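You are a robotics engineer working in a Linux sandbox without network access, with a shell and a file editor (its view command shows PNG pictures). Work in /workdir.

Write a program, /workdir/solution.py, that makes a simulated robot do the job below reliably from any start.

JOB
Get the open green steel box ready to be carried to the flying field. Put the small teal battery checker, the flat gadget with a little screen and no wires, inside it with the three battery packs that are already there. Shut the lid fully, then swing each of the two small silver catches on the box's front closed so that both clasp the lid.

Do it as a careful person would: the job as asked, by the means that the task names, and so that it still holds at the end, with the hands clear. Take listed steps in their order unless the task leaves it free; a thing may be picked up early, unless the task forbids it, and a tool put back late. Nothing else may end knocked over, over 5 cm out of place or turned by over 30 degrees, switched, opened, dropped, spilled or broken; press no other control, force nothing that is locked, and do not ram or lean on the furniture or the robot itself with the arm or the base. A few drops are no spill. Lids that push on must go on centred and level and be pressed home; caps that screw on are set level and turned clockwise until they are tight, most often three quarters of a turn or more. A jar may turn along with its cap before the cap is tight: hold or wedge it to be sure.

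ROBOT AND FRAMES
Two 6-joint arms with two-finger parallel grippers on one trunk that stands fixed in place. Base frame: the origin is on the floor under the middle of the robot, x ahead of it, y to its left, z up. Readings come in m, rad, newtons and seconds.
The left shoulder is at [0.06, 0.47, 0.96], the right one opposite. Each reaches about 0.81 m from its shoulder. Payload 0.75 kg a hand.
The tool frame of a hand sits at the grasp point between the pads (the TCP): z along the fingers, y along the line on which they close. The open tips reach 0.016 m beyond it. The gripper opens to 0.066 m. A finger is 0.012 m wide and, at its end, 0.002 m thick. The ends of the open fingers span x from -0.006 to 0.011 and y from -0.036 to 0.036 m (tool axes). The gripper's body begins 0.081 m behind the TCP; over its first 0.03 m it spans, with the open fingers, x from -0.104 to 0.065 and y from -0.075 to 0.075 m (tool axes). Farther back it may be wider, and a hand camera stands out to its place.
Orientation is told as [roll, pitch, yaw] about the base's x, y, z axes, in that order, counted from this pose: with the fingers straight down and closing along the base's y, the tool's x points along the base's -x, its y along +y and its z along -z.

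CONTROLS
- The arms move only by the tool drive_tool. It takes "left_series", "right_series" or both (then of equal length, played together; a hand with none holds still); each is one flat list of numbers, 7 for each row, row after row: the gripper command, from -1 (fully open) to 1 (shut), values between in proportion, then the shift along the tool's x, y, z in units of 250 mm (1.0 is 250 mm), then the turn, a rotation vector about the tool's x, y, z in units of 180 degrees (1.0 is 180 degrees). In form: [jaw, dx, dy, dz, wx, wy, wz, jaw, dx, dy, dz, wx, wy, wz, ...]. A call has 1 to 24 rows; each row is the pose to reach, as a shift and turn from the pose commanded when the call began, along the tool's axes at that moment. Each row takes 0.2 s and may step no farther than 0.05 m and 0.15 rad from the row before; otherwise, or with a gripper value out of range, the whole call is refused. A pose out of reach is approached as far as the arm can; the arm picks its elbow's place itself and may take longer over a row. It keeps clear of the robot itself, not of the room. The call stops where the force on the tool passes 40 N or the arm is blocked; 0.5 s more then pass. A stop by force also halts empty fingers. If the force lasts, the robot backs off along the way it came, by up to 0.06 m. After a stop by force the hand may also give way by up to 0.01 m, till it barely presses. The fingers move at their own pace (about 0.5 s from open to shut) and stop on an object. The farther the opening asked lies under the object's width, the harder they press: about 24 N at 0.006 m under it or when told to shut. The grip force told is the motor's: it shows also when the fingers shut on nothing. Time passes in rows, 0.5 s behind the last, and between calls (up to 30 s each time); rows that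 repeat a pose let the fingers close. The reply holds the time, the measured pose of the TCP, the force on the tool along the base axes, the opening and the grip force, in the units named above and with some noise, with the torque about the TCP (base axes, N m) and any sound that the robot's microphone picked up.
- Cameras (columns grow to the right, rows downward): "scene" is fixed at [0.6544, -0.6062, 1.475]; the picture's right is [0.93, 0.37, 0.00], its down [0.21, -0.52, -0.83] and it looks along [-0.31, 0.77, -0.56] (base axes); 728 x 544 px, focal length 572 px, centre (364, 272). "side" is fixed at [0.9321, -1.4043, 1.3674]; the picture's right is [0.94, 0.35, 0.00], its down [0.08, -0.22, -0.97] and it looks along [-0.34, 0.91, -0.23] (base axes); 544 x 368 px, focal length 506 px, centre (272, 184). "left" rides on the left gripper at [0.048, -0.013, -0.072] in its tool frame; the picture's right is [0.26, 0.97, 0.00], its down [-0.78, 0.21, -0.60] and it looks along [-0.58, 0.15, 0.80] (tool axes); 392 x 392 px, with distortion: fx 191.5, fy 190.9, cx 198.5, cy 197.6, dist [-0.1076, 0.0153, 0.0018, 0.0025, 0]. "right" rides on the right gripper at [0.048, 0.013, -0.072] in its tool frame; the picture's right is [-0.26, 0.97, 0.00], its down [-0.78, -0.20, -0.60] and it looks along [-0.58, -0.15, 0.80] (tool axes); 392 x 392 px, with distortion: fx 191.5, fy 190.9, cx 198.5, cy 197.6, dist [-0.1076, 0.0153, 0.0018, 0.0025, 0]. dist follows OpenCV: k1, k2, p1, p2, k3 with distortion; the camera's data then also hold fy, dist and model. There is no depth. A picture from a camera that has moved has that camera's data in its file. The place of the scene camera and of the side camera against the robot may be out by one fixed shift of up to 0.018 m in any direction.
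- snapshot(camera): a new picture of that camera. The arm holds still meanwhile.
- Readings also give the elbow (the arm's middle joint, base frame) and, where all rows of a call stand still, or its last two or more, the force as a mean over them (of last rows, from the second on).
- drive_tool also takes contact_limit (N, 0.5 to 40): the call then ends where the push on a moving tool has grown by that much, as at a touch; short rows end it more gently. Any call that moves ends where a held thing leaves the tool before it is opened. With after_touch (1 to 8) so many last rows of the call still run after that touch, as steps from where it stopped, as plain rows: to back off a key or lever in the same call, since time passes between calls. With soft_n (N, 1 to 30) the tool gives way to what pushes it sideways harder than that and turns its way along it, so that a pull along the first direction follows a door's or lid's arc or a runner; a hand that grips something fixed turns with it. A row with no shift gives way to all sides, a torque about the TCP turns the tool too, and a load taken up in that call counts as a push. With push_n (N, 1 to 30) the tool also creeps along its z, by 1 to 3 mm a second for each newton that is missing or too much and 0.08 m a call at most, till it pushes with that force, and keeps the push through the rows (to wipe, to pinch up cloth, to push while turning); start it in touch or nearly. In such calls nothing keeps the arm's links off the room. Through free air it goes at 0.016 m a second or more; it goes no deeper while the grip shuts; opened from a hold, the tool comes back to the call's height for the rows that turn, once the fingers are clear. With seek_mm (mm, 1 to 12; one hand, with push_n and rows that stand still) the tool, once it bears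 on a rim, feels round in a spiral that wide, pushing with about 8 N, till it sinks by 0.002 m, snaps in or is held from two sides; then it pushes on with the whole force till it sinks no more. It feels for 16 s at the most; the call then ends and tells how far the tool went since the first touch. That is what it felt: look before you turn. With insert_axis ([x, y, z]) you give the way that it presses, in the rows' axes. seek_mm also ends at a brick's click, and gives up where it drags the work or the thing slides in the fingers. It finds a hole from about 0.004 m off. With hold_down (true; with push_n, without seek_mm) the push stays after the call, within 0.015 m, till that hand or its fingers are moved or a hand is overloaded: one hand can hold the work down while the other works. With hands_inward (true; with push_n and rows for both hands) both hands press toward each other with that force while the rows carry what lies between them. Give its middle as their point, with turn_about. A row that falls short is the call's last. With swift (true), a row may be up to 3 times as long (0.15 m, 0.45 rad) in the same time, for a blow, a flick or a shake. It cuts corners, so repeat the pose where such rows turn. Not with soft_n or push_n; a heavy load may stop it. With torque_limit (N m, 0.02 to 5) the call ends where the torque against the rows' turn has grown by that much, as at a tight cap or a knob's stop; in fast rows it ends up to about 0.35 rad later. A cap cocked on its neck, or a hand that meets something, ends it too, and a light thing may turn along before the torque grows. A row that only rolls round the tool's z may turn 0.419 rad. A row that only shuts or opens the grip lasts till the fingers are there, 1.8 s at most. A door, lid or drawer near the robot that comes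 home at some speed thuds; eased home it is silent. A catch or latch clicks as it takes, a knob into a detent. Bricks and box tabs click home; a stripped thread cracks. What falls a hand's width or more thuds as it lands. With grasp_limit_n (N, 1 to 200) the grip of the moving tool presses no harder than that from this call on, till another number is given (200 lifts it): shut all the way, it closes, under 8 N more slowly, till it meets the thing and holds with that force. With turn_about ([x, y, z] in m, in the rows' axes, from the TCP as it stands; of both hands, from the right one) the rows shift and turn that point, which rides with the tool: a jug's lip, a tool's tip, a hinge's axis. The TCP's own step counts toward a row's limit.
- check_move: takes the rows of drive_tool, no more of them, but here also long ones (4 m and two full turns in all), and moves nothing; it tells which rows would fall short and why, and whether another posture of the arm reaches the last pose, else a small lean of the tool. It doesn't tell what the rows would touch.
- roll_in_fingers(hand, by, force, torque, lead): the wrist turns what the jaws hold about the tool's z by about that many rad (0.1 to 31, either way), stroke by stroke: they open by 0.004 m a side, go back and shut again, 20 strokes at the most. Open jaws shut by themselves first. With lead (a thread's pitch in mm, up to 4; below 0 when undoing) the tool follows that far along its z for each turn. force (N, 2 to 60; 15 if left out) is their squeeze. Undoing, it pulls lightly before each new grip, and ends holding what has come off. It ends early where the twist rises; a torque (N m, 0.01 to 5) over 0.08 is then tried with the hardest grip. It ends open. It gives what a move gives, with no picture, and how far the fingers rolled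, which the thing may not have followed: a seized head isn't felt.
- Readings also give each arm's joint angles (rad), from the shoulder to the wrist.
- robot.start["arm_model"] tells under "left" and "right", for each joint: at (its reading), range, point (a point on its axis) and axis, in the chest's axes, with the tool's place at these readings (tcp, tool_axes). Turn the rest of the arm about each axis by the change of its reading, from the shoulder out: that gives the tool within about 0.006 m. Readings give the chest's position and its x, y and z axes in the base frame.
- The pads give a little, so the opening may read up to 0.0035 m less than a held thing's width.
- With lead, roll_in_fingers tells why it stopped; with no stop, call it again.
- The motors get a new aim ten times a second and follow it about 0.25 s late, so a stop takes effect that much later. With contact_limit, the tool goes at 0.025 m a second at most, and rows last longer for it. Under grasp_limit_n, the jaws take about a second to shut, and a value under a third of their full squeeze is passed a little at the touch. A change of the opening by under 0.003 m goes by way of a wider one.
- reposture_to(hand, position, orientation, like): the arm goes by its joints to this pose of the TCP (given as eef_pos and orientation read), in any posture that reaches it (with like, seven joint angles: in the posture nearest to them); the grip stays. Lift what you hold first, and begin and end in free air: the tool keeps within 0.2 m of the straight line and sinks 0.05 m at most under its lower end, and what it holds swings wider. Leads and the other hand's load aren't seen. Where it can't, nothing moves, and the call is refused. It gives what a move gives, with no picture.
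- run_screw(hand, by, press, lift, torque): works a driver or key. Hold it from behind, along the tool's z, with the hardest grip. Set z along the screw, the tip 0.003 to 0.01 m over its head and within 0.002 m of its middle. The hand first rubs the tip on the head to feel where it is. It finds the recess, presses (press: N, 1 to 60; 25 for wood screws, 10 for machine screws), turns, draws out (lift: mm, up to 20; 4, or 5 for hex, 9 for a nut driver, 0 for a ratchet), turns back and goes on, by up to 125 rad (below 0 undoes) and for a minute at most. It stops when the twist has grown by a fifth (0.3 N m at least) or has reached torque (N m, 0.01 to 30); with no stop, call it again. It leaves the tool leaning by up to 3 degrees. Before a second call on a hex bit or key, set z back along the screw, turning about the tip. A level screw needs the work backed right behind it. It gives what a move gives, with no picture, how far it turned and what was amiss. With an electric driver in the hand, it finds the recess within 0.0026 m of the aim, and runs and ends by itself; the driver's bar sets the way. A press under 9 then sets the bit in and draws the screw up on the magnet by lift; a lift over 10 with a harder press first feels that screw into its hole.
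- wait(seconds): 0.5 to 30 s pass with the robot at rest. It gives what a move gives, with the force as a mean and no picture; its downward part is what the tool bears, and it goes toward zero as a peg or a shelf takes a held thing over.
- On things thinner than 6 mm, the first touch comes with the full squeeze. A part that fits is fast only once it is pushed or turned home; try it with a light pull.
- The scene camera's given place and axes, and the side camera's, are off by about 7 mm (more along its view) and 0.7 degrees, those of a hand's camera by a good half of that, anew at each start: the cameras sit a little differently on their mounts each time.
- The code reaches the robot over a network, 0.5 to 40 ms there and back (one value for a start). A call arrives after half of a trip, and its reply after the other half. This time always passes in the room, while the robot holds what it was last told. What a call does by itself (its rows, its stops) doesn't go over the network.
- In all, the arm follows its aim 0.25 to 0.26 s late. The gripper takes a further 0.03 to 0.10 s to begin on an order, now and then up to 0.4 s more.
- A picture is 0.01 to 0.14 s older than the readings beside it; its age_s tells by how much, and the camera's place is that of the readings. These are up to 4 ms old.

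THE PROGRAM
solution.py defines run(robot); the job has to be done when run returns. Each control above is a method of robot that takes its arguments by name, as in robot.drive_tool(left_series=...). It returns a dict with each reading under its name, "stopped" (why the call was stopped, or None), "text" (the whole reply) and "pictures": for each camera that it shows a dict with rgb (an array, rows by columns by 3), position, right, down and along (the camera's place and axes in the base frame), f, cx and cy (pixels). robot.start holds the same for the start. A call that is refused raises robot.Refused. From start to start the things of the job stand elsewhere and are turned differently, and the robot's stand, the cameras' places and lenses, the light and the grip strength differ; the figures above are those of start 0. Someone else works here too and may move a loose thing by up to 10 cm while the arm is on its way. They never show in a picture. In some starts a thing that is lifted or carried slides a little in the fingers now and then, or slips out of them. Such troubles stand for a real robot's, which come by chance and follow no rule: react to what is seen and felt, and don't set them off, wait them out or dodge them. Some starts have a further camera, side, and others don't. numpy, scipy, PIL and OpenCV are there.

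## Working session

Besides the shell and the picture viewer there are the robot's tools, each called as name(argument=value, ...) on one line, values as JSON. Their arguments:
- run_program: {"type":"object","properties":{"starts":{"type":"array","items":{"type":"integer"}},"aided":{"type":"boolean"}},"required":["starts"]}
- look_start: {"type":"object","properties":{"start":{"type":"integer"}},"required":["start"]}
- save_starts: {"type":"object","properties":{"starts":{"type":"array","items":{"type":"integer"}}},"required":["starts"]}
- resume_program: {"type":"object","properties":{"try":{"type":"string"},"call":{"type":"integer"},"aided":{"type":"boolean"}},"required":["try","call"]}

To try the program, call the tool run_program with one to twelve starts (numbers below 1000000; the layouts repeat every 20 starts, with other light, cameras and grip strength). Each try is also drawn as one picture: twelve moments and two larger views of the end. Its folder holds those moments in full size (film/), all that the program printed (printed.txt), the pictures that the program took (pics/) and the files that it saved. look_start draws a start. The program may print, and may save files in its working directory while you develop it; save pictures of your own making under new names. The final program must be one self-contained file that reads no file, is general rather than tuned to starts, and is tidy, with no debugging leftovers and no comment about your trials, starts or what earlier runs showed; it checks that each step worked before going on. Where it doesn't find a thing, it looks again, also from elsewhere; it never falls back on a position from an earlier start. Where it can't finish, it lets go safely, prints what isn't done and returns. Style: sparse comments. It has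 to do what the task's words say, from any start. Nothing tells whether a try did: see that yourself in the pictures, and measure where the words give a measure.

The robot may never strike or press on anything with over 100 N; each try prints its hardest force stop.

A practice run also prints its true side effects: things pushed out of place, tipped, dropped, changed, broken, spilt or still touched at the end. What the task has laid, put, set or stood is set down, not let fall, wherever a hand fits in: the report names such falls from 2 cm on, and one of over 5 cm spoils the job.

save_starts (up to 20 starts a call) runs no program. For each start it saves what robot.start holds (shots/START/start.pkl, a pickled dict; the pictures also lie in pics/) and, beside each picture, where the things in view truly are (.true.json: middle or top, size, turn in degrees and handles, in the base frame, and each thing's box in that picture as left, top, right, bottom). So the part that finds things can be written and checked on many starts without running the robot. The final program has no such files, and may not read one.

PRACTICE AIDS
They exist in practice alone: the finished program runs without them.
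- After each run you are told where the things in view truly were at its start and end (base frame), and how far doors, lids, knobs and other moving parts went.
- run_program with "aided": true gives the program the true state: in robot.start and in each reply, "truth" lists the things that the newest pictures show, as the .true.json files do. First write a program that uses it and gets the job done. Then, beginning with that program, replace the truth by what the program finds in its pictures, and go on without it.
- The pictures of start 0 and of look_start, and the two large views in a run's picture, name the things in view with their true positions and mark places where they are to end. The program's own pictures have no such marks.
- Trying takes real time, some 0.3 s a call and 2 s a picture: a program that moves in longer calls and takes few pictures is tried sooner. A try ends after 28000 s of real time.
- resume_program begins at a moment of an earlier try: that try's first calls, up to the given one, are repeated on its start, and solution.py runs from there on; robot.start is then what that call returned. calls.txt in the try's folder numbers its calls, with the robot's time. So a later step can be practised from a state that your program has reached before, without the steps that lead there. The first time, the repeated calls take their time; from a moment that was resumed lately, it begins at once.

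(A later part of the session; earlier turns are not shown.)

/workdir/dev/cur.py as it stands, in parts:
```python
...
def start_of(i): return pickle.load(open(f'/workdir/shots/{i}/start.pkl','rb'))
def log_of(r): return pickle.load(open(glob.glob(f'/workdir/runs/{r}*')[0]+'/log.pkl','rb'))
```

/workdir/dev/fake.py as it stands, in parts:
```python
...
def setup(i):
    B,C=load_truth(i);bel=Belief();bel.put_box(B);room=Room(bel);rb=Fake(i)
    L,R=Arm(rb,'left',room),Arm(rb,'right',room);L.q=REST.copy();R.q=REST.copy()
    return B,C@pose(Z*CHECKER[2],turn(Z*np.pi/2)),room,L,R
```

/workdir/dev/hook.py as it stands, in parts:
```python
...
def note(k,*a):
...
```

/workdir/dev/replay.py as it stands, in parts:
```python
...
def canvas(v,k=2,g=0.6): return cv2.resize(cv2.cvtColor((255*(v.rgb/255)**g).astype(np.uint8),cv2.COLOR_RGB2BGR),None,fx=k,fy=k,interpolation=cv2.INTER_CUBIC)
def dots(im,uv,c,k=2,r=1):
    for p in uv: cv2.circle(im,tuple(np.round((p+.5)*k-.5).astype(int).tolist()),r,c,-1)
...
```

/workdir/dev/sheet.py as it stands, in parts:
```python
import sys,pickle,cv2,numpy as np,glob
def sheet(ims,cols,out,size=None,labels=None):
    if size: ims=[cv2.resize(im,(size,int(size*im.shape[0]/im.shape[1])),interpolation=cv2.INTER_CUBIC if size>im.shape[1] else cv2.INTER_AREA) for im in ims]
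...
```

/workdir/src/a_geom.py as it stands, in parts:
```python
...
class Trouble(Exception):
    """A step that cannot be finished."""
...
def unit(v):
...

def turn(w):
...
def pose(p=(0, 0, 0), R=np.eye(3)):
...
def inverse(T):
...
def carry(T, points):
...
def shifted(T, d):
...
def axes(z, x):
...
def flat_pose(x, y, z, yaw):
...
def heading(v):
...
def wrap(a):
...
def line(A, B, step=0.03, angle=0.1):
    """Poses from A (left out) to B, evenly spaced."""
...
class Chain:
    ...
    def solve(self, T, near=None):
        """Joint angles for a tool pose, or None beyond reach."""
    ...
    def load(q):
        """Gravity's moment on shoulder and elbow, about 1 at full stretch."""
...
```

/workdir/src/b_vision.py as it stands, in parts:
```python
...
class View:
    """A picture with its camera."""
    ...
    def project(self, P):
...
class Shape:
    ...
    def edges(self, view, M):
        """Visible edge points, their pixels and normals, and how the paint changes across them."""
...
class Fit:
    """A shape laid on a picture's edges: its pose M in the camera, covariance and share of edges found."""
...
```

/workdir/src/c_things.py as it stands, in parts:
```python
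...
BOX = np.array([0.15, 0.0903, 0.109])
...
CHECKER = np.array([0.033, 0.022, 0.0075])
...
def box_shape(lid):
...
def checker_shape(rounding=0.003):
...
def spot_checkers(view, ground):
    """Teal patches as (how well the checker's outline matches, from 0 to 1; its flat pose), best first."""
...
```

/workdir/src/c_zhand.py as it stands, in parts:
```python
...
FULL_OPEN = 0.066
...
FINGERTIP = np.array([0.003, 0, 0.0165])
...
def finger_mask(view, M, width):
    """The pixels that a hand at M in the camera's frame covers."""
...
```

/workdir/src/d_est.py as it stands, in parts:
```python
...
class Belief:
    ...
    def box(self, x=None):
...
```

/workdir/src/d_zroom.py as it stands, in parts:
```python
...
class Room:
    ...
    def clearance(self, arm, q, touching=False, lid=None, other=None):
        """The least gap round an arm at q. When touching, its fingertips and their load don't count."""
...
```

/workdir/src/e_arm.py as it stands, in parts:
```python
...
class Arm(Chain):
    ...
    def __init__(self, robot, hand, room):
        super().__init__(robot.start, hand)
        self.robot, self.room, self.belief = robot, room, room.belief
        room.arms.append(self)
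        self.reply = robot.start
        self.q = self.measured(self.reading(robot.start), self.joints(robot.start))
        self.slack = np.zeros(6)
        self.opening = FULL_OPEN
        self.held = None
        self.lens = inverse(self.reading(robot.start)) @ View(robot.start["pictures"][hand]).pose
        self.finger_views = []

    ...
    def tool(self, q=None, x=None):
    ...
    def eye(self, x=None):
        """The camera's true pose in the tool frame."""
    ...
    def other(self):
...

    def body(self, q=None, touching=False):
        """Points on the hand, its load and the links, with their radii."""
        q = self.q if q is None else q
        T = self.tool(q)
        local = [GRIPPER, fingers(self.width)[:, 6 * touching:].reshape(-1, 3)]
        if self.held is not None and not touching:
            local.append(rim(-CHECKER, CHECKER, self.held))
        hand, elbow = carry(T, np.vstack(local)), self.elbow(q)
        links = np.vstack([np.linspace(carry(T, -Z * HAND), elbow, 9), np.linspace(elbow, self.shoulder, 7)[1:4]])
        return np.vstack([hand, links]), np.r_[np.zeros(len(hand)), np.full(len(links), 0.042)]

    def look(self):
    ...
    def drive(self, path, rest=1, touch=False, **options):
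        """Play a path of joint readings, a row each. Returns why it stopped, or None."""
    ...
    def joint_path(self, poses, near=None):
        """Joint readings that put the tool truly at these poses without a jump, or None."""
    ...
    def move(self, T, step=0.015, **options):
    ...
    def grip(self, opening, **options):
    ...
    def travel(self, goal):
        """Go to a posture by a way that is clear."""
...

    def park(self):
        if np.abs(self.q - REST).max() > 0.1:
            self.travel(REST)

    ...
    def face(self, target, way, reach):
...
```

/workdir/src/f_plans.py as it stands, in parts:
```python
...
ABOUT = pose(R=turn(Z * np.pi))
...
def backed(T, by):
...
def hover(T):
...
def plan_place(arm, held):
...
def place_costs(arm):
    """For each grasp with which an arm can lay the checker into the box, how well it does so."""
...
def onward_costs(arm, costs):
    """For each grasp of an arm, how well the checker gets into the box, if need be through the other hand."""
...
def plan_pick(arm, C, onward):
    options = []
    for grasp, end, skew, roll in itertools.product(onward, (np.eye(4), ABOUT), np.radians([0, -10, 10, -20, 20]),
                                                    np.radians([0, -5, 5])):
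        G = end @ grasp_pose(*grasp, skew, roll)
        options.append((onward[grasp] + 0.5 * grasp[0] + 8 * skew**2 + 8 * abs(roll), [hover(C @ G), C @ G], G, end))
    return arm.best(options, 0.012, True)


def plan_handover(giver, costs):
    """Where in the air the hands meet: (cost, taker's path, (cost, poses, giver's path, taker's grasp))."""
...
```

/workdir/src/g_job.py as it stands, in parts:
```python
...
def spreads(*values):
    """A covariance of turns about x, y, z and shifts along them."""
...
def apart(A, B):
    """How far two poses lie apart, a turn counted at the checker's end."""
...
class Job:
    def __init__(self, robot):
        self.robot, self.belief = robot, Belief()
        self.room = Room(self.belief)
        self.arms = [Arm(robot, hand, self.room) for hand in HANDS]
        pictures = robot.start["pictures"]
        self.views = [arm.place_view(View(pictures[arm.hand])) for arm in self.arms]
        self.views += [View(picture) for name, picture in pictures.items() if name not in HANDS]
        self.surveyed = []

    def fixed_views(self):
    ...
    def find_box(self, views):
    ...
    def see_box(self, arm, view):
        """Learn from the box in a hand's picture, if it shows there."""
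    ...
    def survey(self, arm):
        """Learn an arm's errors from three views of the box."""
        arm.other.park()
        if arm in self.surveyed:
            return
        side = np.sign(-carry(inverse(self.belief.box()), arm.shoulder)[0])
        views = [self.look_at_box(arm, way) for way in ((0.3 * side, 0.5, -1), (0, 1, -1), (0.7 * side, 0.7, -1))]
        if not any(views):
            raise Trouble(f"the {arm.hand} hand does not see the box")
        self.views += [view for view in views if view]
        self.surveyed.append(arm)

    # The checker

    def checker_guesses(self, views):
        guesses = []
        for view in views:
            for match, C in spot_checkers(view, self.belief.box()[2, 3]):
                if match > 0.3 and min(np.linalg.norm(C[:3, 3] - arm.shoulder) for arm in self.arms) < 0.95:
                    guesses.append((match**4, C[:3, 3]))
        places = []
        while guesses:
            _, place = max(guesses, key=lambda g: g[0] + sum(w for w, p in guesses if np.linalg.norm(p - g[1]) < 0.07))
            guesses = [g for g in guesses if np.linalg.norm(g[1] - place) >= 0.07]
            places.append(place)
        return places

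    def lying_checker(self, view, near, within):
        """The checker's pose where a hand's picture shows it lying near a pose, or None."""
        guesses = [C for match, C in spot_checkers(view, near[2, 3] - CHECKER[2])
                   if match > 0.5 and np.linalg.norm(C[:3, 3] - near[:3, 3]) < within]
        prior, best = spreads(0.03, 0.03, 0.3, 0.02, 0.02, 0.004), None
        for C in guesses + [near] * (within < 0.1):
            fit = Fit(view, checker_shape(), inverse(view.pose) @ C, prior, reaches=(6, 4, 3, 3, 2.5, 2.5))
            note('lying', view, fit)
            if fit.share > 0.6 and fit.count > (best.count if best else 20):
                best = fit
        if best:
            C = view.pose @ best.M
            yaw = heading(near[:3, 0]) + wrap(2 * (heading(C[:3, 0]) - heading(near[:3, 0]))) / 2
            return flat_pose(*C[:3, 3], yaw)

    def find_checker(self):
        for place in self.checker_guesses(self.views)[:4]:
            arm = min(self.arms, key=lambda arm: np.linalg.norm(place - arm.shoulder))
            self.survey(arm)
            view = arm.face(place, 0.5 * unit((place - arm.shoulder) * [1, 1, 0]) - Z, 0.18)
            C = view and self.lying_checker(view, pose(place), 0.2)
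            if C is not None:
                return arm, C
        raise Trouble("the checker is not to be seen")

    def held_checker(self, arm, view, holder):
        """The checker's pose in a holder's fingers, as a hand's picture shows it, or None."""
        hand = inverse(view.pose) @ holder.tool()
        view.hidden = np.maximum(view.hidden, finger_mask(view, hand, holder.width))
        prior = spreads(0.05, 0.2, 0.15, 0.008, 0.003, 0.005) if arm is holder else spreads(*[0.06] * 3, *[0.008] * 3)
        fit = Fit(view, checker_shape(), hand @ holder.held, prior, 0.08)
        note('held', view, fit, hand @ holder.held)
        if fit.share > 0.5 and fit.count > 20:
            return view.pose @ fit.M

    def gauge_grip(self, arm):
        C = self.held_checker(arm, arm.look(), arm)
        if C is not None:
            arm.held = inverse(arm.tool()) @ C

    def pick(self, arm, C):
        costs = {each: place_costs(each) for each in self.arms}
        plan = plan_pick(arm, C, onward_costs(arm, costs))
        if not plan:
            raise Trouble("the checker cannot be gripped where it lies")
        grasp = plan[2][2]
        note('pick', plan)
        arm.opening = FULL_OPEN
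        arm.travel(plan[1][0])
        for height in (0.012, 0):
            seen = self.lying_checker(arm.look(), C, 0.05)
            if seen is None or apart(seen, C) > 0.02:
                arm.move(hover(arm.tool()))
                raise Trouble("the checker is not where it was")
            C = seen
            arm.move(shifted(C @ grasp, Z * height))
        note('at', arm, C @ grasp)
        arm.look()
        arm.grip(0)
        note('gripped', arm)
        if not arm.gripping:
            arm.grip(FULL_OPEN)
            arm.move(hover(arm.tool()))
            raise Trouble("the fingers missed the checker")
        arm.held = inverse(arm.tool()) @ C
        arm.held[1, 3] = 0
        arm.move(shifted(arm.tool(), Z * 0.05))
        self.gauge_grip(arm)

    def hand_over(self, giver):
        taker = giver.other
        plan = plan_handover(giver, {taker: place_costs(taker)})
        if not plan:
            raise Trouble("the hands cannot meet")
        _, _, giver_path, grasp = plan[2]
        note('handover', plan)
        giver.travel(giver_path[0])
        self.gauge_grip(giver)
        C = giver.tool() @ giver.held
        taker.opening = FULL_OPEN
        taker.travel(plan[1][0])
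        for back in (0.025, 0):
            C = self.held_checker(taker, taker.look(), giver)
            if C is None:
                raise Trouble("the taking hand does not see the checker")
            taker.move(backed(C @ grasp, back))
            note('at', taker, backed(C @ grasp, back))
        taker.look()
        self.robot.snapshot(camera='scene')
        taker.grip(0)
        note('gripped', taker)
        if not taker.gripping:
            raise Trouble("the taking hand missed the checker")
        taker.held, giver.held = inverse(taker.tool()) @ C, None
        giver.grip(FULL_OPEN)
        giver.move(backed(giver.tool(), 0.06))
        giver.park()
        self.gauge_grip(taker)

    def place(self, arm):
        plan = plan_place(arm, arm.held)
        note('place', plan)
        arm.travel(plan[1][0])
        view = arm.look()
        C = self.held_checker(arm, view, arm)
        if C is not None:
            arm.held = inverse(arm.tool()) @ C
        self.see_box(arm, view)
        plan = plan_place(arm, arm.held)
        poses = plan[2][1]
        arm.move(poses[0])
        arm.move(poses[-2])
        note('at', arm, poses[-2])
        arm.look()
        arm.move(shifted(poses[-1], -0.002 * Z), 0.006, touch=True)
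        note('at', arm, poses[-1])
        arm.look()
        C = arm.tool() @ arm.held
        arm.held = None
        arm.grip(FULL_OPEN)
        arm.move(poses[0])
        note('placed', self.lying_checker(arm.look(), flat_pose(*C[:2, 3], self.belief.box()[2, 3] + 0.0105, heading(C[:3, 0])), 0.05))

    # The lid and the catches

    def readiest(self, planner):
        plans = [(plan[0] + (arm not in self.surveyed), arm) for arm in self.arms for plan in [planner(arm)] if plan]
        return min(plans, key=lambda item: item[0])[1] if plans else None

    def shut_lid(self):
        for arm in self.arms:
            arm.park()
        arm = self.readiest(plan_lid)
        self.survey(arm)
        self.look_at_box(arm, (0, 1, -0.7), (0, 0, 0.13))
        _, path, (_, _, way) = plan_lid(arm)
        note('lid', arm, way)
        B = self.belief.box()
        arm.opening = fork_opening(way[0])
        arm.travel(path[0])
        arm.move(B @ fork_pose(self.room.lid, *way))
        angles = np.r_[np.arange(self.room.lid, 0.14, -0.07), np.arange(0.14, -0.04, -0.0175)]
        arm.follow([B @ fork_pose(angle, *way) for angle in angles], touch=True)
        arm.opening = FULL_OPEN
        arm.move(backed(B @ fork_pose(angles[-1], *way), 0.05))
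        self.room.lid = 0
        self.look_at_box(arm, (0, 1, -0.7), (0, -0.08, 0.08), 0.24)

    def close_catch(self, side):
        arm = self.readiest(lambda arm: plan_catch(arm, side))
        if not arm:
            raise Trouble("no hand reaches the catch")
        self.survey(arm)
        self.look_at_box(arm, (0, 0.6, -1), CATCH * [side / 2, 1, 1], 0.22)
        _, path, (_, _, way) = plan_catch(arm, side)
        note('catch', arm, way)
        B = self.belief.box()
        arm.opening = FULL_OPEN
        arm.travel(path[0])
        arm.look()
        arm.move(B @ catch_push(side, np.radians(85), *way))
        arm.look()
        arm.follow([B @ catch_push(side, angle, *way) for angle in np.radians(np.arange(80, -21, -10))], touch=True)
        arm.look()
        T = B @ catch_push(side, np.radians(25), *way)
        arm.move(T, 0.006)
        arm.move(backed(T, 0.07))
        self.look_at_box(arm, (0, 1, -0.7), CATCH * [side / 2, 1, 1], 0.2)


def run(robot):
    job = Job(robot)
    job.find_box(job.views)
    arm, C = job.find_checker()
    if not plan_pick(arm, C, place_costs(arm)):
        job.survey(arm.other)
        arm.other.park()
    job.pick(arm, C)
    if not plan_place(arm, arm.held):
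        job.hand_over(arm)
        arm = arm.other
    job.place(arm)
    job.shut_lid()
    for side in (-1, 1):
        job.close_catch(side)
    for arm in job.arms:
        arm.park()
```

```bash
cd /workdir; cat runs/007_start6/notes.txt; echo; cat runs/007_start10/notes.txt; python3 dev/sheet.py 5 380 $(ls runs/007_start6/pics/*.png | tail -n +11)
```

```text
[3] box right 0.86 373
[3]    miss [49.0 -0.2 11.6 -2.1 -0.3  7.5] surprise 1.7
[5] box right 0.88 335
[5]    miss [-15.6   1.7  11.8  -4.1  -5.4  -2.1] surprise 1.4
[7] box right 0.89 411
[7]    miss [ 1.9 -5.8 -2.2  2.6  1.2 -0.5] surprise 1.2
[9] lying 0.93 83 [ 665.6 -156.8  752.3] yaw 48 ([0.656, -0.16, 0.761], -42.0, 0)
[14] box left 0.77 290
[14]    miss [11.1 -0.4 12.4  4.1 13.3  2.4] surprise 0.8
[16] box left 0.87 289
[16]    miss [-0.1 -8.1  0.6  1.0 -0.4  0.9] surprise 1.1
[19] box left 0.85 402
[19]    miss [ 4.8  0.8  1.1 -0.1  0.1 -0.5] surprise 0.7
[20] pick ('6.0', [array([  61.6,    0.0, -169.1]), array([  0.0, 180.0,   0.0])])
[22] lying 0.90 94 [ 661.7 -151.8  749.4] yaw 49 ([0.656, -0.16, 0.761], -42.0, 0)
[22] lying 0.90 95 [ 661.7 -151.8  749.7] yaw 49 ([0.656, -0.16, 0.761], -42.0, 0)
[24] lying 0.90 129 [ 662.0 -152.3  752.0] yaw 49 ([0.656, -0.16, 0.761], -42.0, 0)
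[24] lying 0.90 129 [ 662.0 -152.3  751.9] yaw 49 ([0.656, -0.16, 0.761], -42.0, 0)
[25] at right [-8.0  3.6 -2.3  2.6  1.7 -0.8] [-11.9, -6.1, 7.0]
[27] gripped right 0.0428 31.4
[29] held 0.88 112 [ 660.3 -152.3  800.4] yaw 49 change [ 36.3 -34.7   3.2   1.1   0.7   2.0] ([0.654, -0.159, 0.809], -41.0, 0)
[29] handover ('2.0', [array([ 61.6,   0.0, 169.1])])
[31] held 0.87 113 [502.6 -30.3 920.4] yaw 89 change [ -1.4   3.6 -15.6  -0.4   0.3   1.7] ([0.497, -0.034, 0.926], -1.0, 3)
[34] held 0.95 59 [501.6 -25.1 921.1] yaw 89 change [-3.5 39.7 -0.6  5.2  1.2  0.7] ([0.496, -0.034, 0.924], -1.0, 3)
[35] at left [ 2.6 12.5 -6.6  3.6 -0.6  2.7] [-5.9, 5.8, 4.1]
[36] held 0.97 69 [502.1 -26.7 918.6] yaw 90 change [-21.6  12.8  25.9   3.6   0.6  -1.8] ([0.496, -0.034, 0.923], -1.0, 3)
[37] at left [ -4.5 -11.8   3.4  -2.0   1.4  -0.5] [-7.4, 7.7, 2.0]
[40] gripped left 0.0428 30.7
[44] held 0.94 83 [502.8 -28.1 917.2] yaw 90 change [-3.7  4.1  4.3 -0.0 -0.7 -1.1] ([0.497, -0.035, 0.921], -1.0, 3)
[44] place None

[3] box right 0.80 293
[3]    miss [-69.1   0.7  20.7  13.8  -8.2 -14.5] surprise 2.0
[5] box right 0.85 355
[5]    miss [-11.0 -16.7  -5.3   1.7  -1.3  -1.9] surprise 2.1
[7] box right 0.89 370
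[7]    miss [ 1.8  2.2 -0.8  0.3 -0.3  1.2] surprise 0.8
[9] lying 0.65 35 [ 494.6 -326.7  757.5] yaw 140 ([0.501, -0.341, 0.761], 50.0, 0)
[9] pick ('0.6', [array([0.0, 0.0, 0.0]), array([  0.0, 180.0,   0.0])])
[11] lying 0.00 0 [ 494.6 -326.7  757.5] yaw -40 ([0.47, -0.416, 0.761], 55.0, 0)
```

View /workdir/v/s.png

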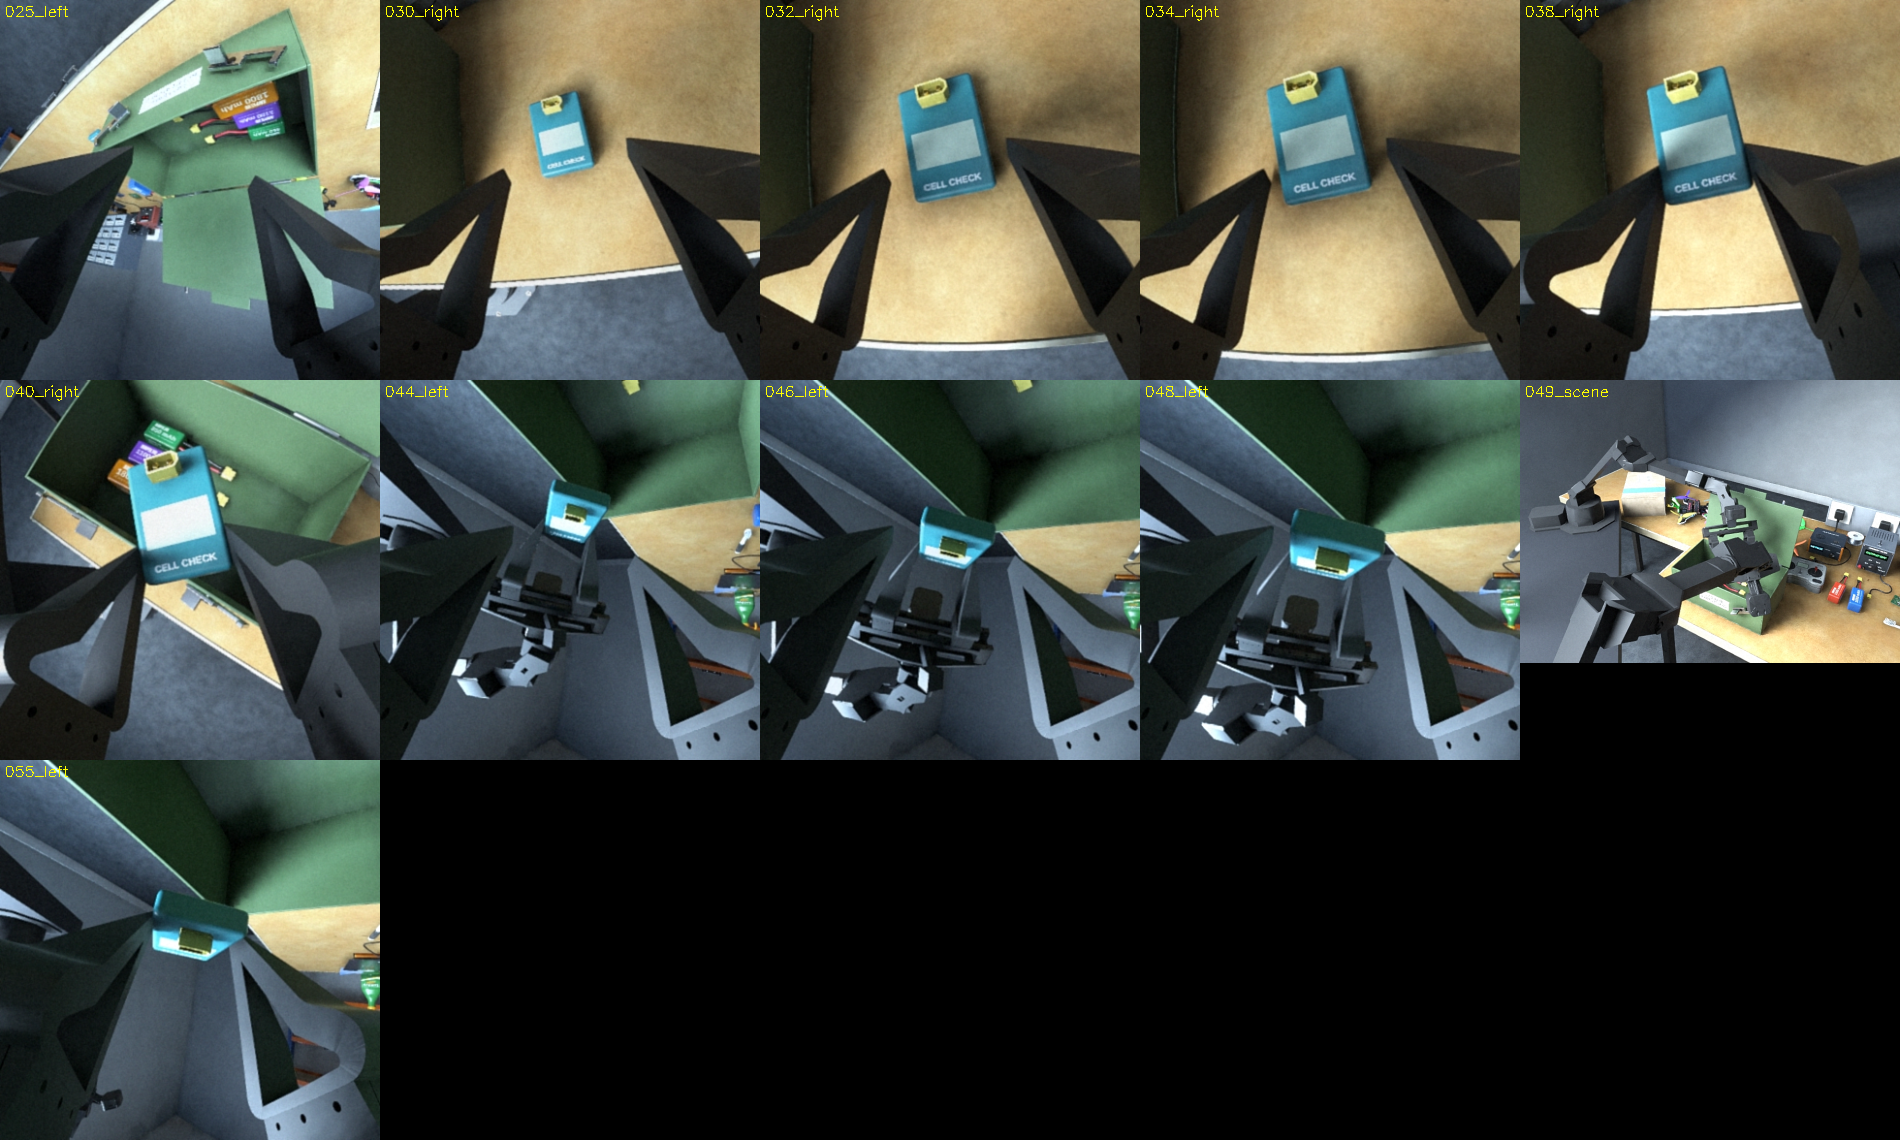

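```bash
cd /workdir; cat > dev/ov.py <<'E'
"""overlay noted fits: ov RUN kinds [calls]"""
from dev.replay import *
run=sys.argv[1];kinds=sys.argv[2].split(',');only=set(map(int,sys.argv[3:]))
d=glob.glob(f'/workdir/runs/{run}*')[0];st,log=pickle.load(open(d+'/log.pkl','rb'));N=pickle.load(open(d+'/notes.pkl','rb'));ims=[];lab=[];seen=set()
for n,k,M,*rest in N:
    if k not in kinds or (only and n not in only) or (n,k) in seen: continue
    seen.add((n,k));name,kw,r=log[n-1];v=View(r['pictures'][kw['camera']])
    if k=='box':
        im=canvas(v,2,0.7);P,uv,nn,ch=box_shape(rest[0]).edges(v,M);dots(im,uv,(0,0,255),2,1);im=cv2.resize(im,(600,600),interpolation=cv2.INTER_AREA)
    else:
        K=4;im=canvas(v,K,0.7);P,uv,nn,ch=checker_shape().edges(v,M);dots(im,uv,(0,0,255),K,2)
        c=(np.clip(v.project(M[:3,3]),0,391)*K).astype(int);im=cv2.copyMakeBorder(im,300,300,300,300,0);im=im[c[1]:c[1]+600,c[0]:c[0]+600]
    ims.append(im);lab.append(f'{n} {k}')
sheet(ims,min(4,len(ims)),'v/s.png',480,lab)
E
python3 -m dev.ov 007_start10 lying,box; cp v/s.png v/s2.png; python3 -m dev.ov 007_start6 lying,held
```

```text
(no output)
```

View /workdir/v/s.png

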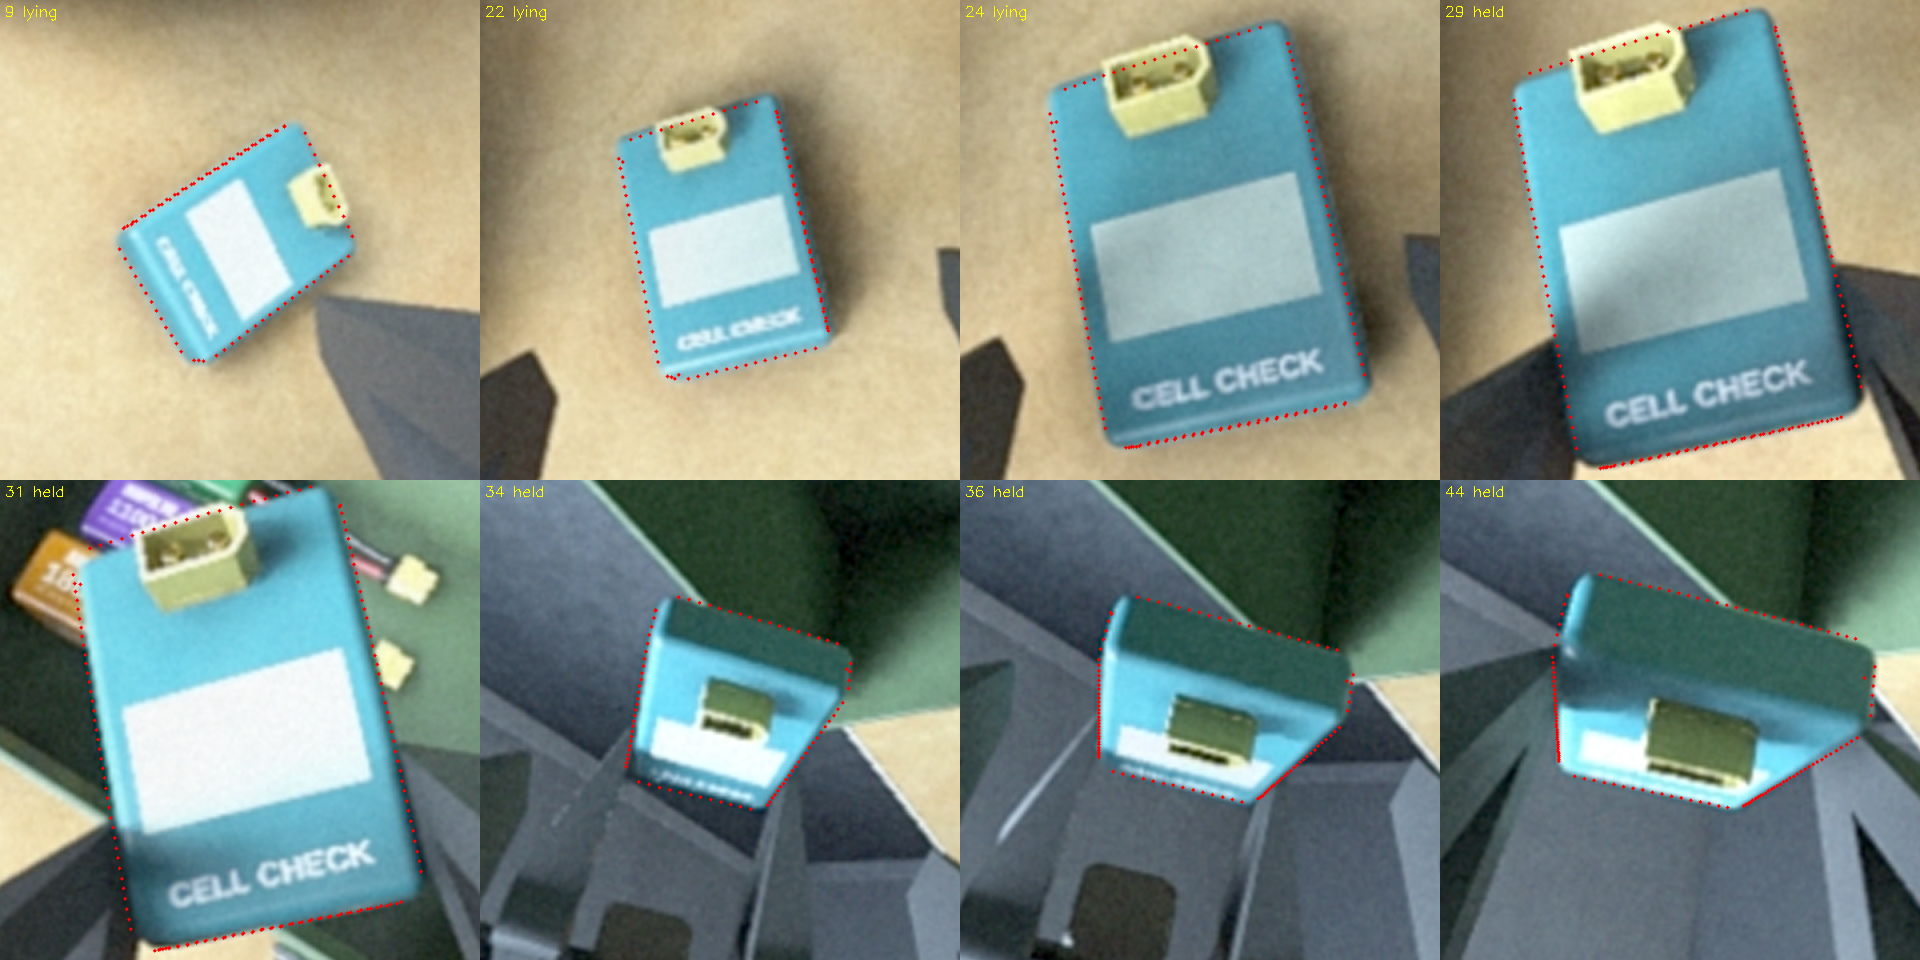

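View /workdir/v/s2.png

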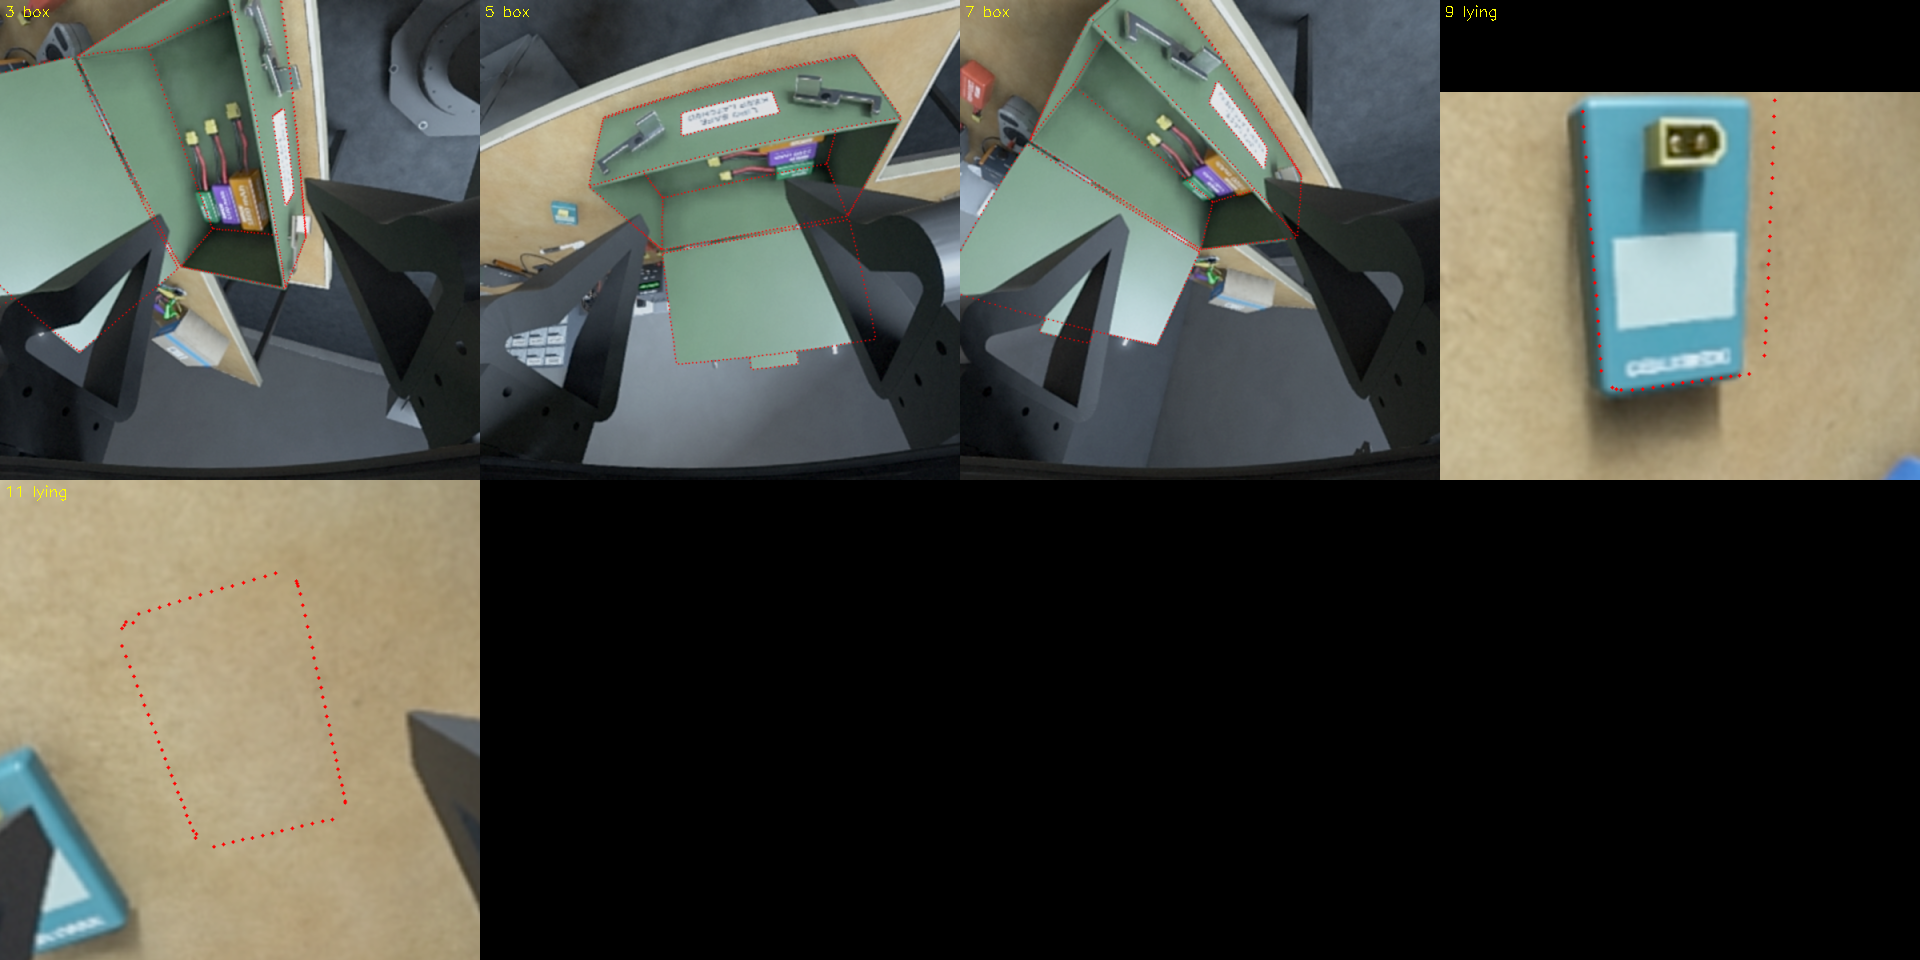

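```bash
cd /workdir; python3 - <<'E'
s=open('/workdir/src/f_plans.py').read()
s=s.replace('''        options.append((onward[grasp] + 0.5 * grasp[0] + 8 * skew**2 + 8 * abs(roll), [hover(C @ G), C @ G], G, end))
    return arm.best(options, 0.012, True)
''','''        options.append((onward[grasp] + 0.5 * grasp[0] + 8 * skew**2 + 8 * abs(roll), [hover(C @ G), C @ G], G))
    return arm.best(options, 0.012, True)


def pushed(C, point, way, length):
    """Where the checker ends when a fingertip at a point of its rim goes straight on without sliding."""
    way, lever = C[:3, :3] @ way, np.cross(Z, point)
    for _ in range(8):
        force = np.linalg.solve(np.eye(3) + np.outer(lever, lever) / 0.022**2, C[:3, :3].T @ way * length / 8)
        C = C @ pose(force, turn(Z * (lever @ force) / 0.022**2))
    return C


def awkwardness(arm, C):
    """A cost for a checker that lies far off and crosswise, close by the box or toward the bench's edge."""
    away = (C[:3, 3] - arm.shoulder)[:2]
    far, crosswise = np.linalg.norm(away), np.sin(heading(C[:3, 0]) - heading(away))
    x, y, _ = carry(inverse(arm.belief.box()), C[:3, 3])
    beside = max(abs(x) - BOX[0], abs(y) - BOX[1])
    return (3 * crosswise**2 * np.clip((far - 0.52) / 0.1, 0, 1.5) + 20 * max(far - 0.64, 0)
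            + 40 * max(0.09 - beside, 0) + 60 * max(-0.07 - y, 0))


def plan_nudge(arm, C):
    """A push with shut fingers that leaves the checker easier to grip."""
    options = []
    for (normal, along), sign, offset, length in itertools.product(((X, Y), (Y, X)), (1, -1), (-1, 0, 1), (0.02, 0.032)):
        point = sign * normal * CHECKER + offset * along * (CHECKER - 0.009)
        gain = awkwardness(arm, C) - awkwardness(arm, pushed(C, point, -sign * normal, length))
        if gain < 0.2:
            continue
        for pitch, aside, roll in itertools.product(np.radians([5, 20, 35, 45]), np.radians([0, -30, 30, -60, 60]),
                                                    np.arange(4) * np.pi / 2):
            R = axes(turn(Z * aside) @ normal * -sign * np.sin(pitch) - Z * np.cos(pitch), normal) @ turn(Z * roll)
            first, last = (C @ pose(point + sign * normal * out - Z * 0.001 - R @ FINGERTIP, R) for out in (0.02, 0.004 - length))
            options.append((abs(aside) / 2 - 2 * gain, [hover(first), first, last, hover(last)]))
    return arm.best(options, 0.012, True)
''')
open('/workdir/src/f_plans.py','w').write(s)

s=open('/workdir/src/e_arm.py').read()
s=s.replace('''    def body(self''','''    def hold(self, C):
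        """Note the checker at C as held, its +x end being the free one."""
        self.held = inverse(self.tool()) @ C
        if carry(inverse(self.held), FINGERTIP)[0] > 0:
            self.held = self.held @ ABOUT

    def body(self''')
open('/workdir/src/e_arm.py','w').write(s)

s=open('/workdir/src/g_job.py').read()
a=s.index("    # The checker");b=s.index("    # The lid and the catches")
new='''    # The checker

    def hints(self):
        """Places where the pictures not yet searched seem to show the checker, likeliest first."""
        views, self.views, guesses, places = self.views, [], [], []
        for view in views:
            for match, C in spot_checkers(view, self.belief.box()[2, 3]):
                if match > 0.3 and min(np.linalg.norm(C[:3, 3] - arm.shoulder) for arm in self.arms) < 0.95:
                    guesses.append([*C[:3, 3], match**4 * unit(view.pose[:3, 3] - C[:3, 3])[2]**2])
        guesses = np.array(guesses)
        while len(guesses):
            near = cdist(guesses[:, :3], guesses[:, :3]) < 0.07
            group = near[(near @ guesses[:, 3]).argmax()]
            places.append(np.average(guesses[group, :3], axis=0, weights=guesses[group, 3]))
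            guesses = guesses[~group]
        return places

    def likely_places(self):
        """Where to look for the checker: where it was, where pictures hint at it, then all round the box."""
        if self.checker is not None:
            self.views = []
            yield self.checker
        yield from map(pose, self.hints()[:2])
        self.park()
        self.views += self.fixed_views()
        yield from map(pose, self.hints()[:3])
        for x, y in ((0.3, 0), (0.05, 0), (0.45, -0.1), (0.3, 0.15), (0.1, -0.2), (-0.25, -0.1)):
            yield self.belief.box() @ pose((x, y, CHECKER[2]))
            yield from map(pose, self.hints()[:1])

    def lying_checker(self, view, near, within):
        """The checker's pose where a hand's picture shows it lying near a pose, or None."""
        guesses = [C for match, C in spot_checkers(view, near[2, 3] - CHECKER[2])
                   if match > 0.5 and np.linalg.norm(C[:3, 3] - near[:3, 3]) < within]
        prior, best = spreads(0.03, 0.03, 0.3, 0.02, 0.02, 0.004), None
        for C, span in [(C, 0) for C in guesses] + [(near, 0.06)]:
            fit = Fit(view, checker_shape(), inverse(view.pose) @ C, prior, span, (6, 4, 3, 3, 2.5, 2.5))
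            note('lying', view, fit)
            if fit.share > 0.68 and fit.count > (best.count if best else 24):
                best = fit
        if best:
            C = view.pose @ best.M
            yaw = heading(near[:3, 0]) + wrap(2 * (heading(C[:3, 0]) - heading(near[:3, 0]))) / 2
            return flat_pose(*C[:3, 3], yaw)

    def in_box(self, C):
        return (np.abs(carry(inverse(self.belief.box()), C[:3, 3]))[:2] < BOX[:2]).all()

    def find_checker(self):
        for near in self.likely_places():
            place = near[:3, 3]
            arm = min(self.arms, key=lambda arm: np.linalg.norm(place - arm.shoulder) + 0.05 * (arm is not self.busy))
            self.survey(arm)
            slant = 0.15 if self.in_box(near) else 0.5
            view = arm.face(place, slant * unit((place - arm.shoulder) * [1, 1, 0]) - Z, 0.22)
            if view:
                self.views.append(view)
                found = self.lying_checker(view, near, 0.25)
                if found is not None:
                    self.checker = found
                    return arm
        self.checker = None
        raise Trouble("the checker is nowhere to be seen")

    def held_checker(self, arm, view, holder):
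        """The checker's pose in a holder's fingers, as a hand's picture shows it, or None."""
        hand = inverse(view.pose) @ holder.tool()
        view.hidden = np.maximum(view.hidden, finger_mask(view, hand, holder.width))
        prior = spreads(0.05, 0.2, 0.2, 0.008, 0.003, 0.005) if arm is holder else spreads(*[0.06] * 3, *[0.008] * 3)
        fit = Fit(view, checker_shape(), hand @ holder.held, prior, 0.08)
        note('held', view, fit, hand @ holder.held)
        if fit.share > 0.5 and fit.count > 20:
            return view.pose @ fit.M

    def gauge_grip(self, arm):
        view = arm.look()
        C = self.held_checker(arm, view, arm)
        if C is not None:
            arm.hold(C)
        return view

    def still_there(self, arm):
        """Look at the checker from close by, and tell whether it has stayed where it was."""
        before, seen = self.checker, self.lying_checker(arm.look(), self.checker, 0.05)
        if seen is not None:
            self.checker = seen
        return seen is not None and apart(seen, before) < 0.02

    def nudge(self, arm):
        plan = plan_nudge(arm, self.checker)
        if not plan:
            raise Trouble("the checker cannot be gripped where it lies")
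        poses = inverse(self.checker) @ np.array(plan[2][1])
        note('nudge', plan[0], poses[1][:3], poses[2][:3, 3] * 1000)
        arm.opening = FULL_OPEN
        arm.travel(plan[1][0])
        if self.still_there(arm):
            arm.grip(0.004)
            for T in self.checker @ poses[1:]:
                arm.move(T, 0.01)
                arm.look()
            arm.grip(FULL_OPEN)

    def pick(self, arm):
        costs = {each: place_costs(each) for each in self.arms}
        if not plan_pick(arm, self.checker, costs[arm]) and arm.other not in self.surveyed:
            self.survey(arm.other)
            arm.other.park()
        plan = plan_pick(arm, self.checker, onward_costs(arm, costs))
        note('pick', plan)
        if not plan:
            return self.nudge(arm)
        grasp = plan[2][2]
        arm.opening = FULL_OPEN
        arm.travel(plan[1][0])
        for height in (0.012, 0):
            if not self.still_there(arm):
                raise Trouble("the checker is not where it was")
            arm.move(shifted(self.checker @ grasp, Z * height))
        note('at', arm, self.checker @ grasp)
        arm.grip(0)
        note('gripped', arm)
        if not arm.gripping:
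            raise Trouble("the fingers missed the checker")
        arm.hold(self.checker)
        arm.move(shifted(arm.tool(), Z * 0.05))
        self.gauge_grip(arm)

    def hand_over(self, giver):
        taker = giver.other
        plan = plan_handover(giver, {taker: place_costs(taker)})
        if not plan:
            raise Trouble("the hands cannot meet")
        _, _, giver_path, grasp = plan[2]
        note('handover', plan)
        giver.travel(giver_path[0])
        self.gauge_grip(giver)
        taker.opening = FULL_OPEN
        taker.travel(plan[1][0])
        for back in (0.025, 0):
            C = self.held_checker(taker, taker.look(), giver)
            if C is None:
                raise Trouble("the taking hand does not see the checker")
            taker.move(backed(C @ grasp, back))
            note('at', taker, backed(C @ grasp, back))
        taker.grip(0)
        note('gripped', taker)
        if not taker.gripping:
            raise Trouble("the taking hand missed the checker")
        taker.hold(C)
        giver.held = None
        giver.grip(FULL_OPEN)
        giver.move(backed(giver.tool(), 0.06))
        giver.park()
        self.gauge_grip(taker)

    def place(self, arm, plan):
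        note('place', plan)
        arm.travel(plan[1][0])
        self.see_box(arm, self.gauge_grip(arm))
        plan = plan_place(arm, arm.held)
        if not plan:
            raise Trouble("the checker has shifted in the fingers")
        above, _, near, down = plan[2][1]
        arm.move(above)
        arm.move(near)
        note('at', arm, near)
        arm.look()
        arm.move(shifted(down, -0.002 * Z), 0.006, touch=True)
        note('at', arm, down)
        arm.look()
        C, arm.held = down @ arm.held, None
        self.checker = flat_pose(*C[:2, 3], self.belief.box()[2, 3] + 0.003 + CHECKER[2], heading(C[:3, 0]))
        arm.grip(FULL_OPEN)
        arm.move(above)

    def stow_checker(self):
        for _ in range(14):
            holder = next((arm for arm in self.arms if arm.held is not None), None)
            try:
                if holder:
                    plan = plan_place(holder, holder.held)
                    self.place(holder, plan) if plan else self.hand_over(holder)
                    continue
                arm = self.find_checker()
                if self.in_box(self.checker):
                    return
                self.pick(arm)
            except Trouble as trouble:
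                print(f"Trying again: {trouble}.")
                note('trouble', trouble)
                for arm in self.arms:
                    arm.withdraw()
        raise Trouble("the checker could not be put into the box")

    def park(self):
        for arm in self.arms:
            arm.park()

'''
s=s[:a]+new+s[b:]
s=s.replace("        self.surveyed = []\n","        self.surveyed, self.busy, self.checker = [], None, None\n")
s=s.replace('''        arm.other.park()
        if arm in self.surveyed''','''        arm.other.park()
        self.busy = arm
        if arm in self.surveyed''')
s=s[:s.index("def run(robot)")]+'''def run(robot):
    job = Job(robot)
    job.find_box(job.views)
    job.stow_checker()
    job.shut_lid()
    for side in (-1, 1):
        job.close_catch(side)
    job.park()
'''
s=s.replace('''        for arm in self.arms:
            arm.park()
        arm = self.readiest(plan_lid)''','''        self.park()
        arm = self.readiest(plan_lid)''')
s=s.replace('''        arm = self.readiest(lambda arm: plan_catch''','''        self.park()
        arm = self.readiest(lambda arm: plan_catch''')
open('/workdir/src/g_job.py','w').write(s)

s=open('/workdir/src/e_arm.py').read()
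s=s.replace('''    def park(self):''','''    def withdraw(self):
        """Open an empty hand and draw it back from whatever it is close to."""
        if self.held is None and self.opening < FULL_OPEN:
            self.grip(FULL_OPEN)
        if self.held is None and self.room.clearance(self, self.q) < 0.03:
            ways = [self.joint_path(line(self.tool(), T), self.q)
                    for T in (backed(self.tool(), 0.05), shifted(self.tool(), Z * 0.05))]
            self.drive(max((way for way in ways if way), default=[], key=lambda way: self.room.clearance(self, way[-1])))

    def park(self):''')
open('/workdir/src/e_arm.py','w').write(s)
E
cat > dev/p3.py <<'E'
from dev.fake import *
for i in (0,4,7,9,16):
    B,C,room,L,R=setup(i);costs={a:place_costs(a) for a in(L,R)};on=onward_costs(R,costs)
    for k in range(3):
        t=time.time();p=plan_pick(R,C,on);away=C[:2,3]-R.shoulder[:2]
        print(i,'far %.3f'%np.linalg.norm(away),'off %.0f'%np.degrees(wrap(2*(heading(C[:3,0])-heading(away)))/2),'awk %.1f'%awkwardness(R,C),p and round(p[0],1))
        n=plan_nudge(R,C)
        if not n: print('  none');break
        a,b=[carry(inverse(C)@T,FINGERTIP) for T in n[2][1][1:3]];w=unit(b-a);pt=a+w*0.02;pt[2]=0;l=np.linalg.norm(b-a)-0.016
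        print('   nudge',pt*1000,w,round(l,3),'pitch %.0f'%np.degrees(np.arccos(-n[2][1][1][2,2])),'%.1fs'%(time.time()-t));C=pushed(C,pt,w,l)
E
python3 -m dev.p3
```

```text
0 far 0.697 off 55 awk 4.2 6.8
   nudge [-33.0000  13.0000   0.0000] [1.0000 0.0000 0.0000] 0.032 pitch 35 0.2s
0 far 0.720 off 36 awk 3.7 6.4
  none
4 far 0.660 off -75 awk 6.8 7.6
   nudge [ 24.0000 -22.0000   0.0000] [-0.0000  1.0000  0.0000] 0.032 pitch 35 0.2s
4 far 0.673 off -42 awk 4.2 5.8
   nudge [ 24.0000 -22.0000   0.0000] [-0.0000  1.0000  0.0000] 0.032 pitch 35 0.2s
4 far 0.677 off -10 awk 1.6 5.8
   nudge [-33.0000 -13.0000   0.0000] [1.0000 0.0000 0.0000] 0.02 pitch 35 0.1s
7 far 0.711 off 65 awk 5.4 None
   nudge [ 33.0000 -13.0000   0.0000] [-1.0000  0.0000  0.0000] 0.032 pitch 35 0.1s
7 far 0.731 off 46 awk 4.1 8.2
   nudge [ 33.0000 -13.0000   0.0000] [-1.0000  0.0000  0.0000] 0.032 pitch 45 0.1s
7 far 0.757 off 27 awk 3.3 None
  none
9 far 0.670 off -60 awk 4.0 7.1
   nudge [ 24.0000 -22.0000   0.0000] [-0.0000  1.0000  0.0000] 0.032 pitch 45 0.2s
9 far 0.679 off -28 awk 1.8 5.9
   nudge [ 24.0000 -22.0000   0.0000] [0.0000 1.0000 0.0000] 0.032 pitch 35 0.2s
9 far 0.679 off 4 awk 0.8 6.2
  none
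16 far 0.674 off 73 awk 6.2 None
  none
```

```bash
cd /workdir; cat > dev/p4.py <<'E'
from dev.fake import *
S=np.zeros((1200,1800,3),np.uint8)+255
for k,i in enumerate((0,4,7,9,16,14)):
    B,C,room,L,R=setup(i);Bi=inverse(B);o=np.array([k%3*600+230,k//3*600+220])
    P=lambda p:(carry(Bi,p)[...,:2]*[650,-650]+o).astype(np.int32)
    rect=lambda T,h:cv2.polylines(S,[P(carry(T,[[h[0],h[1],0],[-h[0],h[1],0],[-h[0],-h[1],0],[h[0],-h[1],0]]))],True,(0,0,0),2)
    rect(B,BOX);rect(C,CHECKER)
    for a,c in((L,(255,0,0)),(R,(0,0,255))):
        d=unit((a.shoulder-C[:3,3])*[1,1,0]);cv2.line(S,tuple(P(C[:3,3]).tolist()),tuple(P(C[:3,3]+d*.3).tolist()),c,1)
    cv2.putText(S,'%d  dR %.3f dL %.3f  %s'%(i,np.linalg.norm((R.shoulder-C[:3,3])[:2]),np.linalg.norm((L.shoulder-C[:3,3])[:2]),carry(Bi,C[:3,3])[:2]*1000),tuple((o-[200,180]).tolist()),0,.6,(0,0,0),1)
cv2.imwrite('v/s.png',S)
E
python3 -m dev.p4
```

```text
(no output)
```

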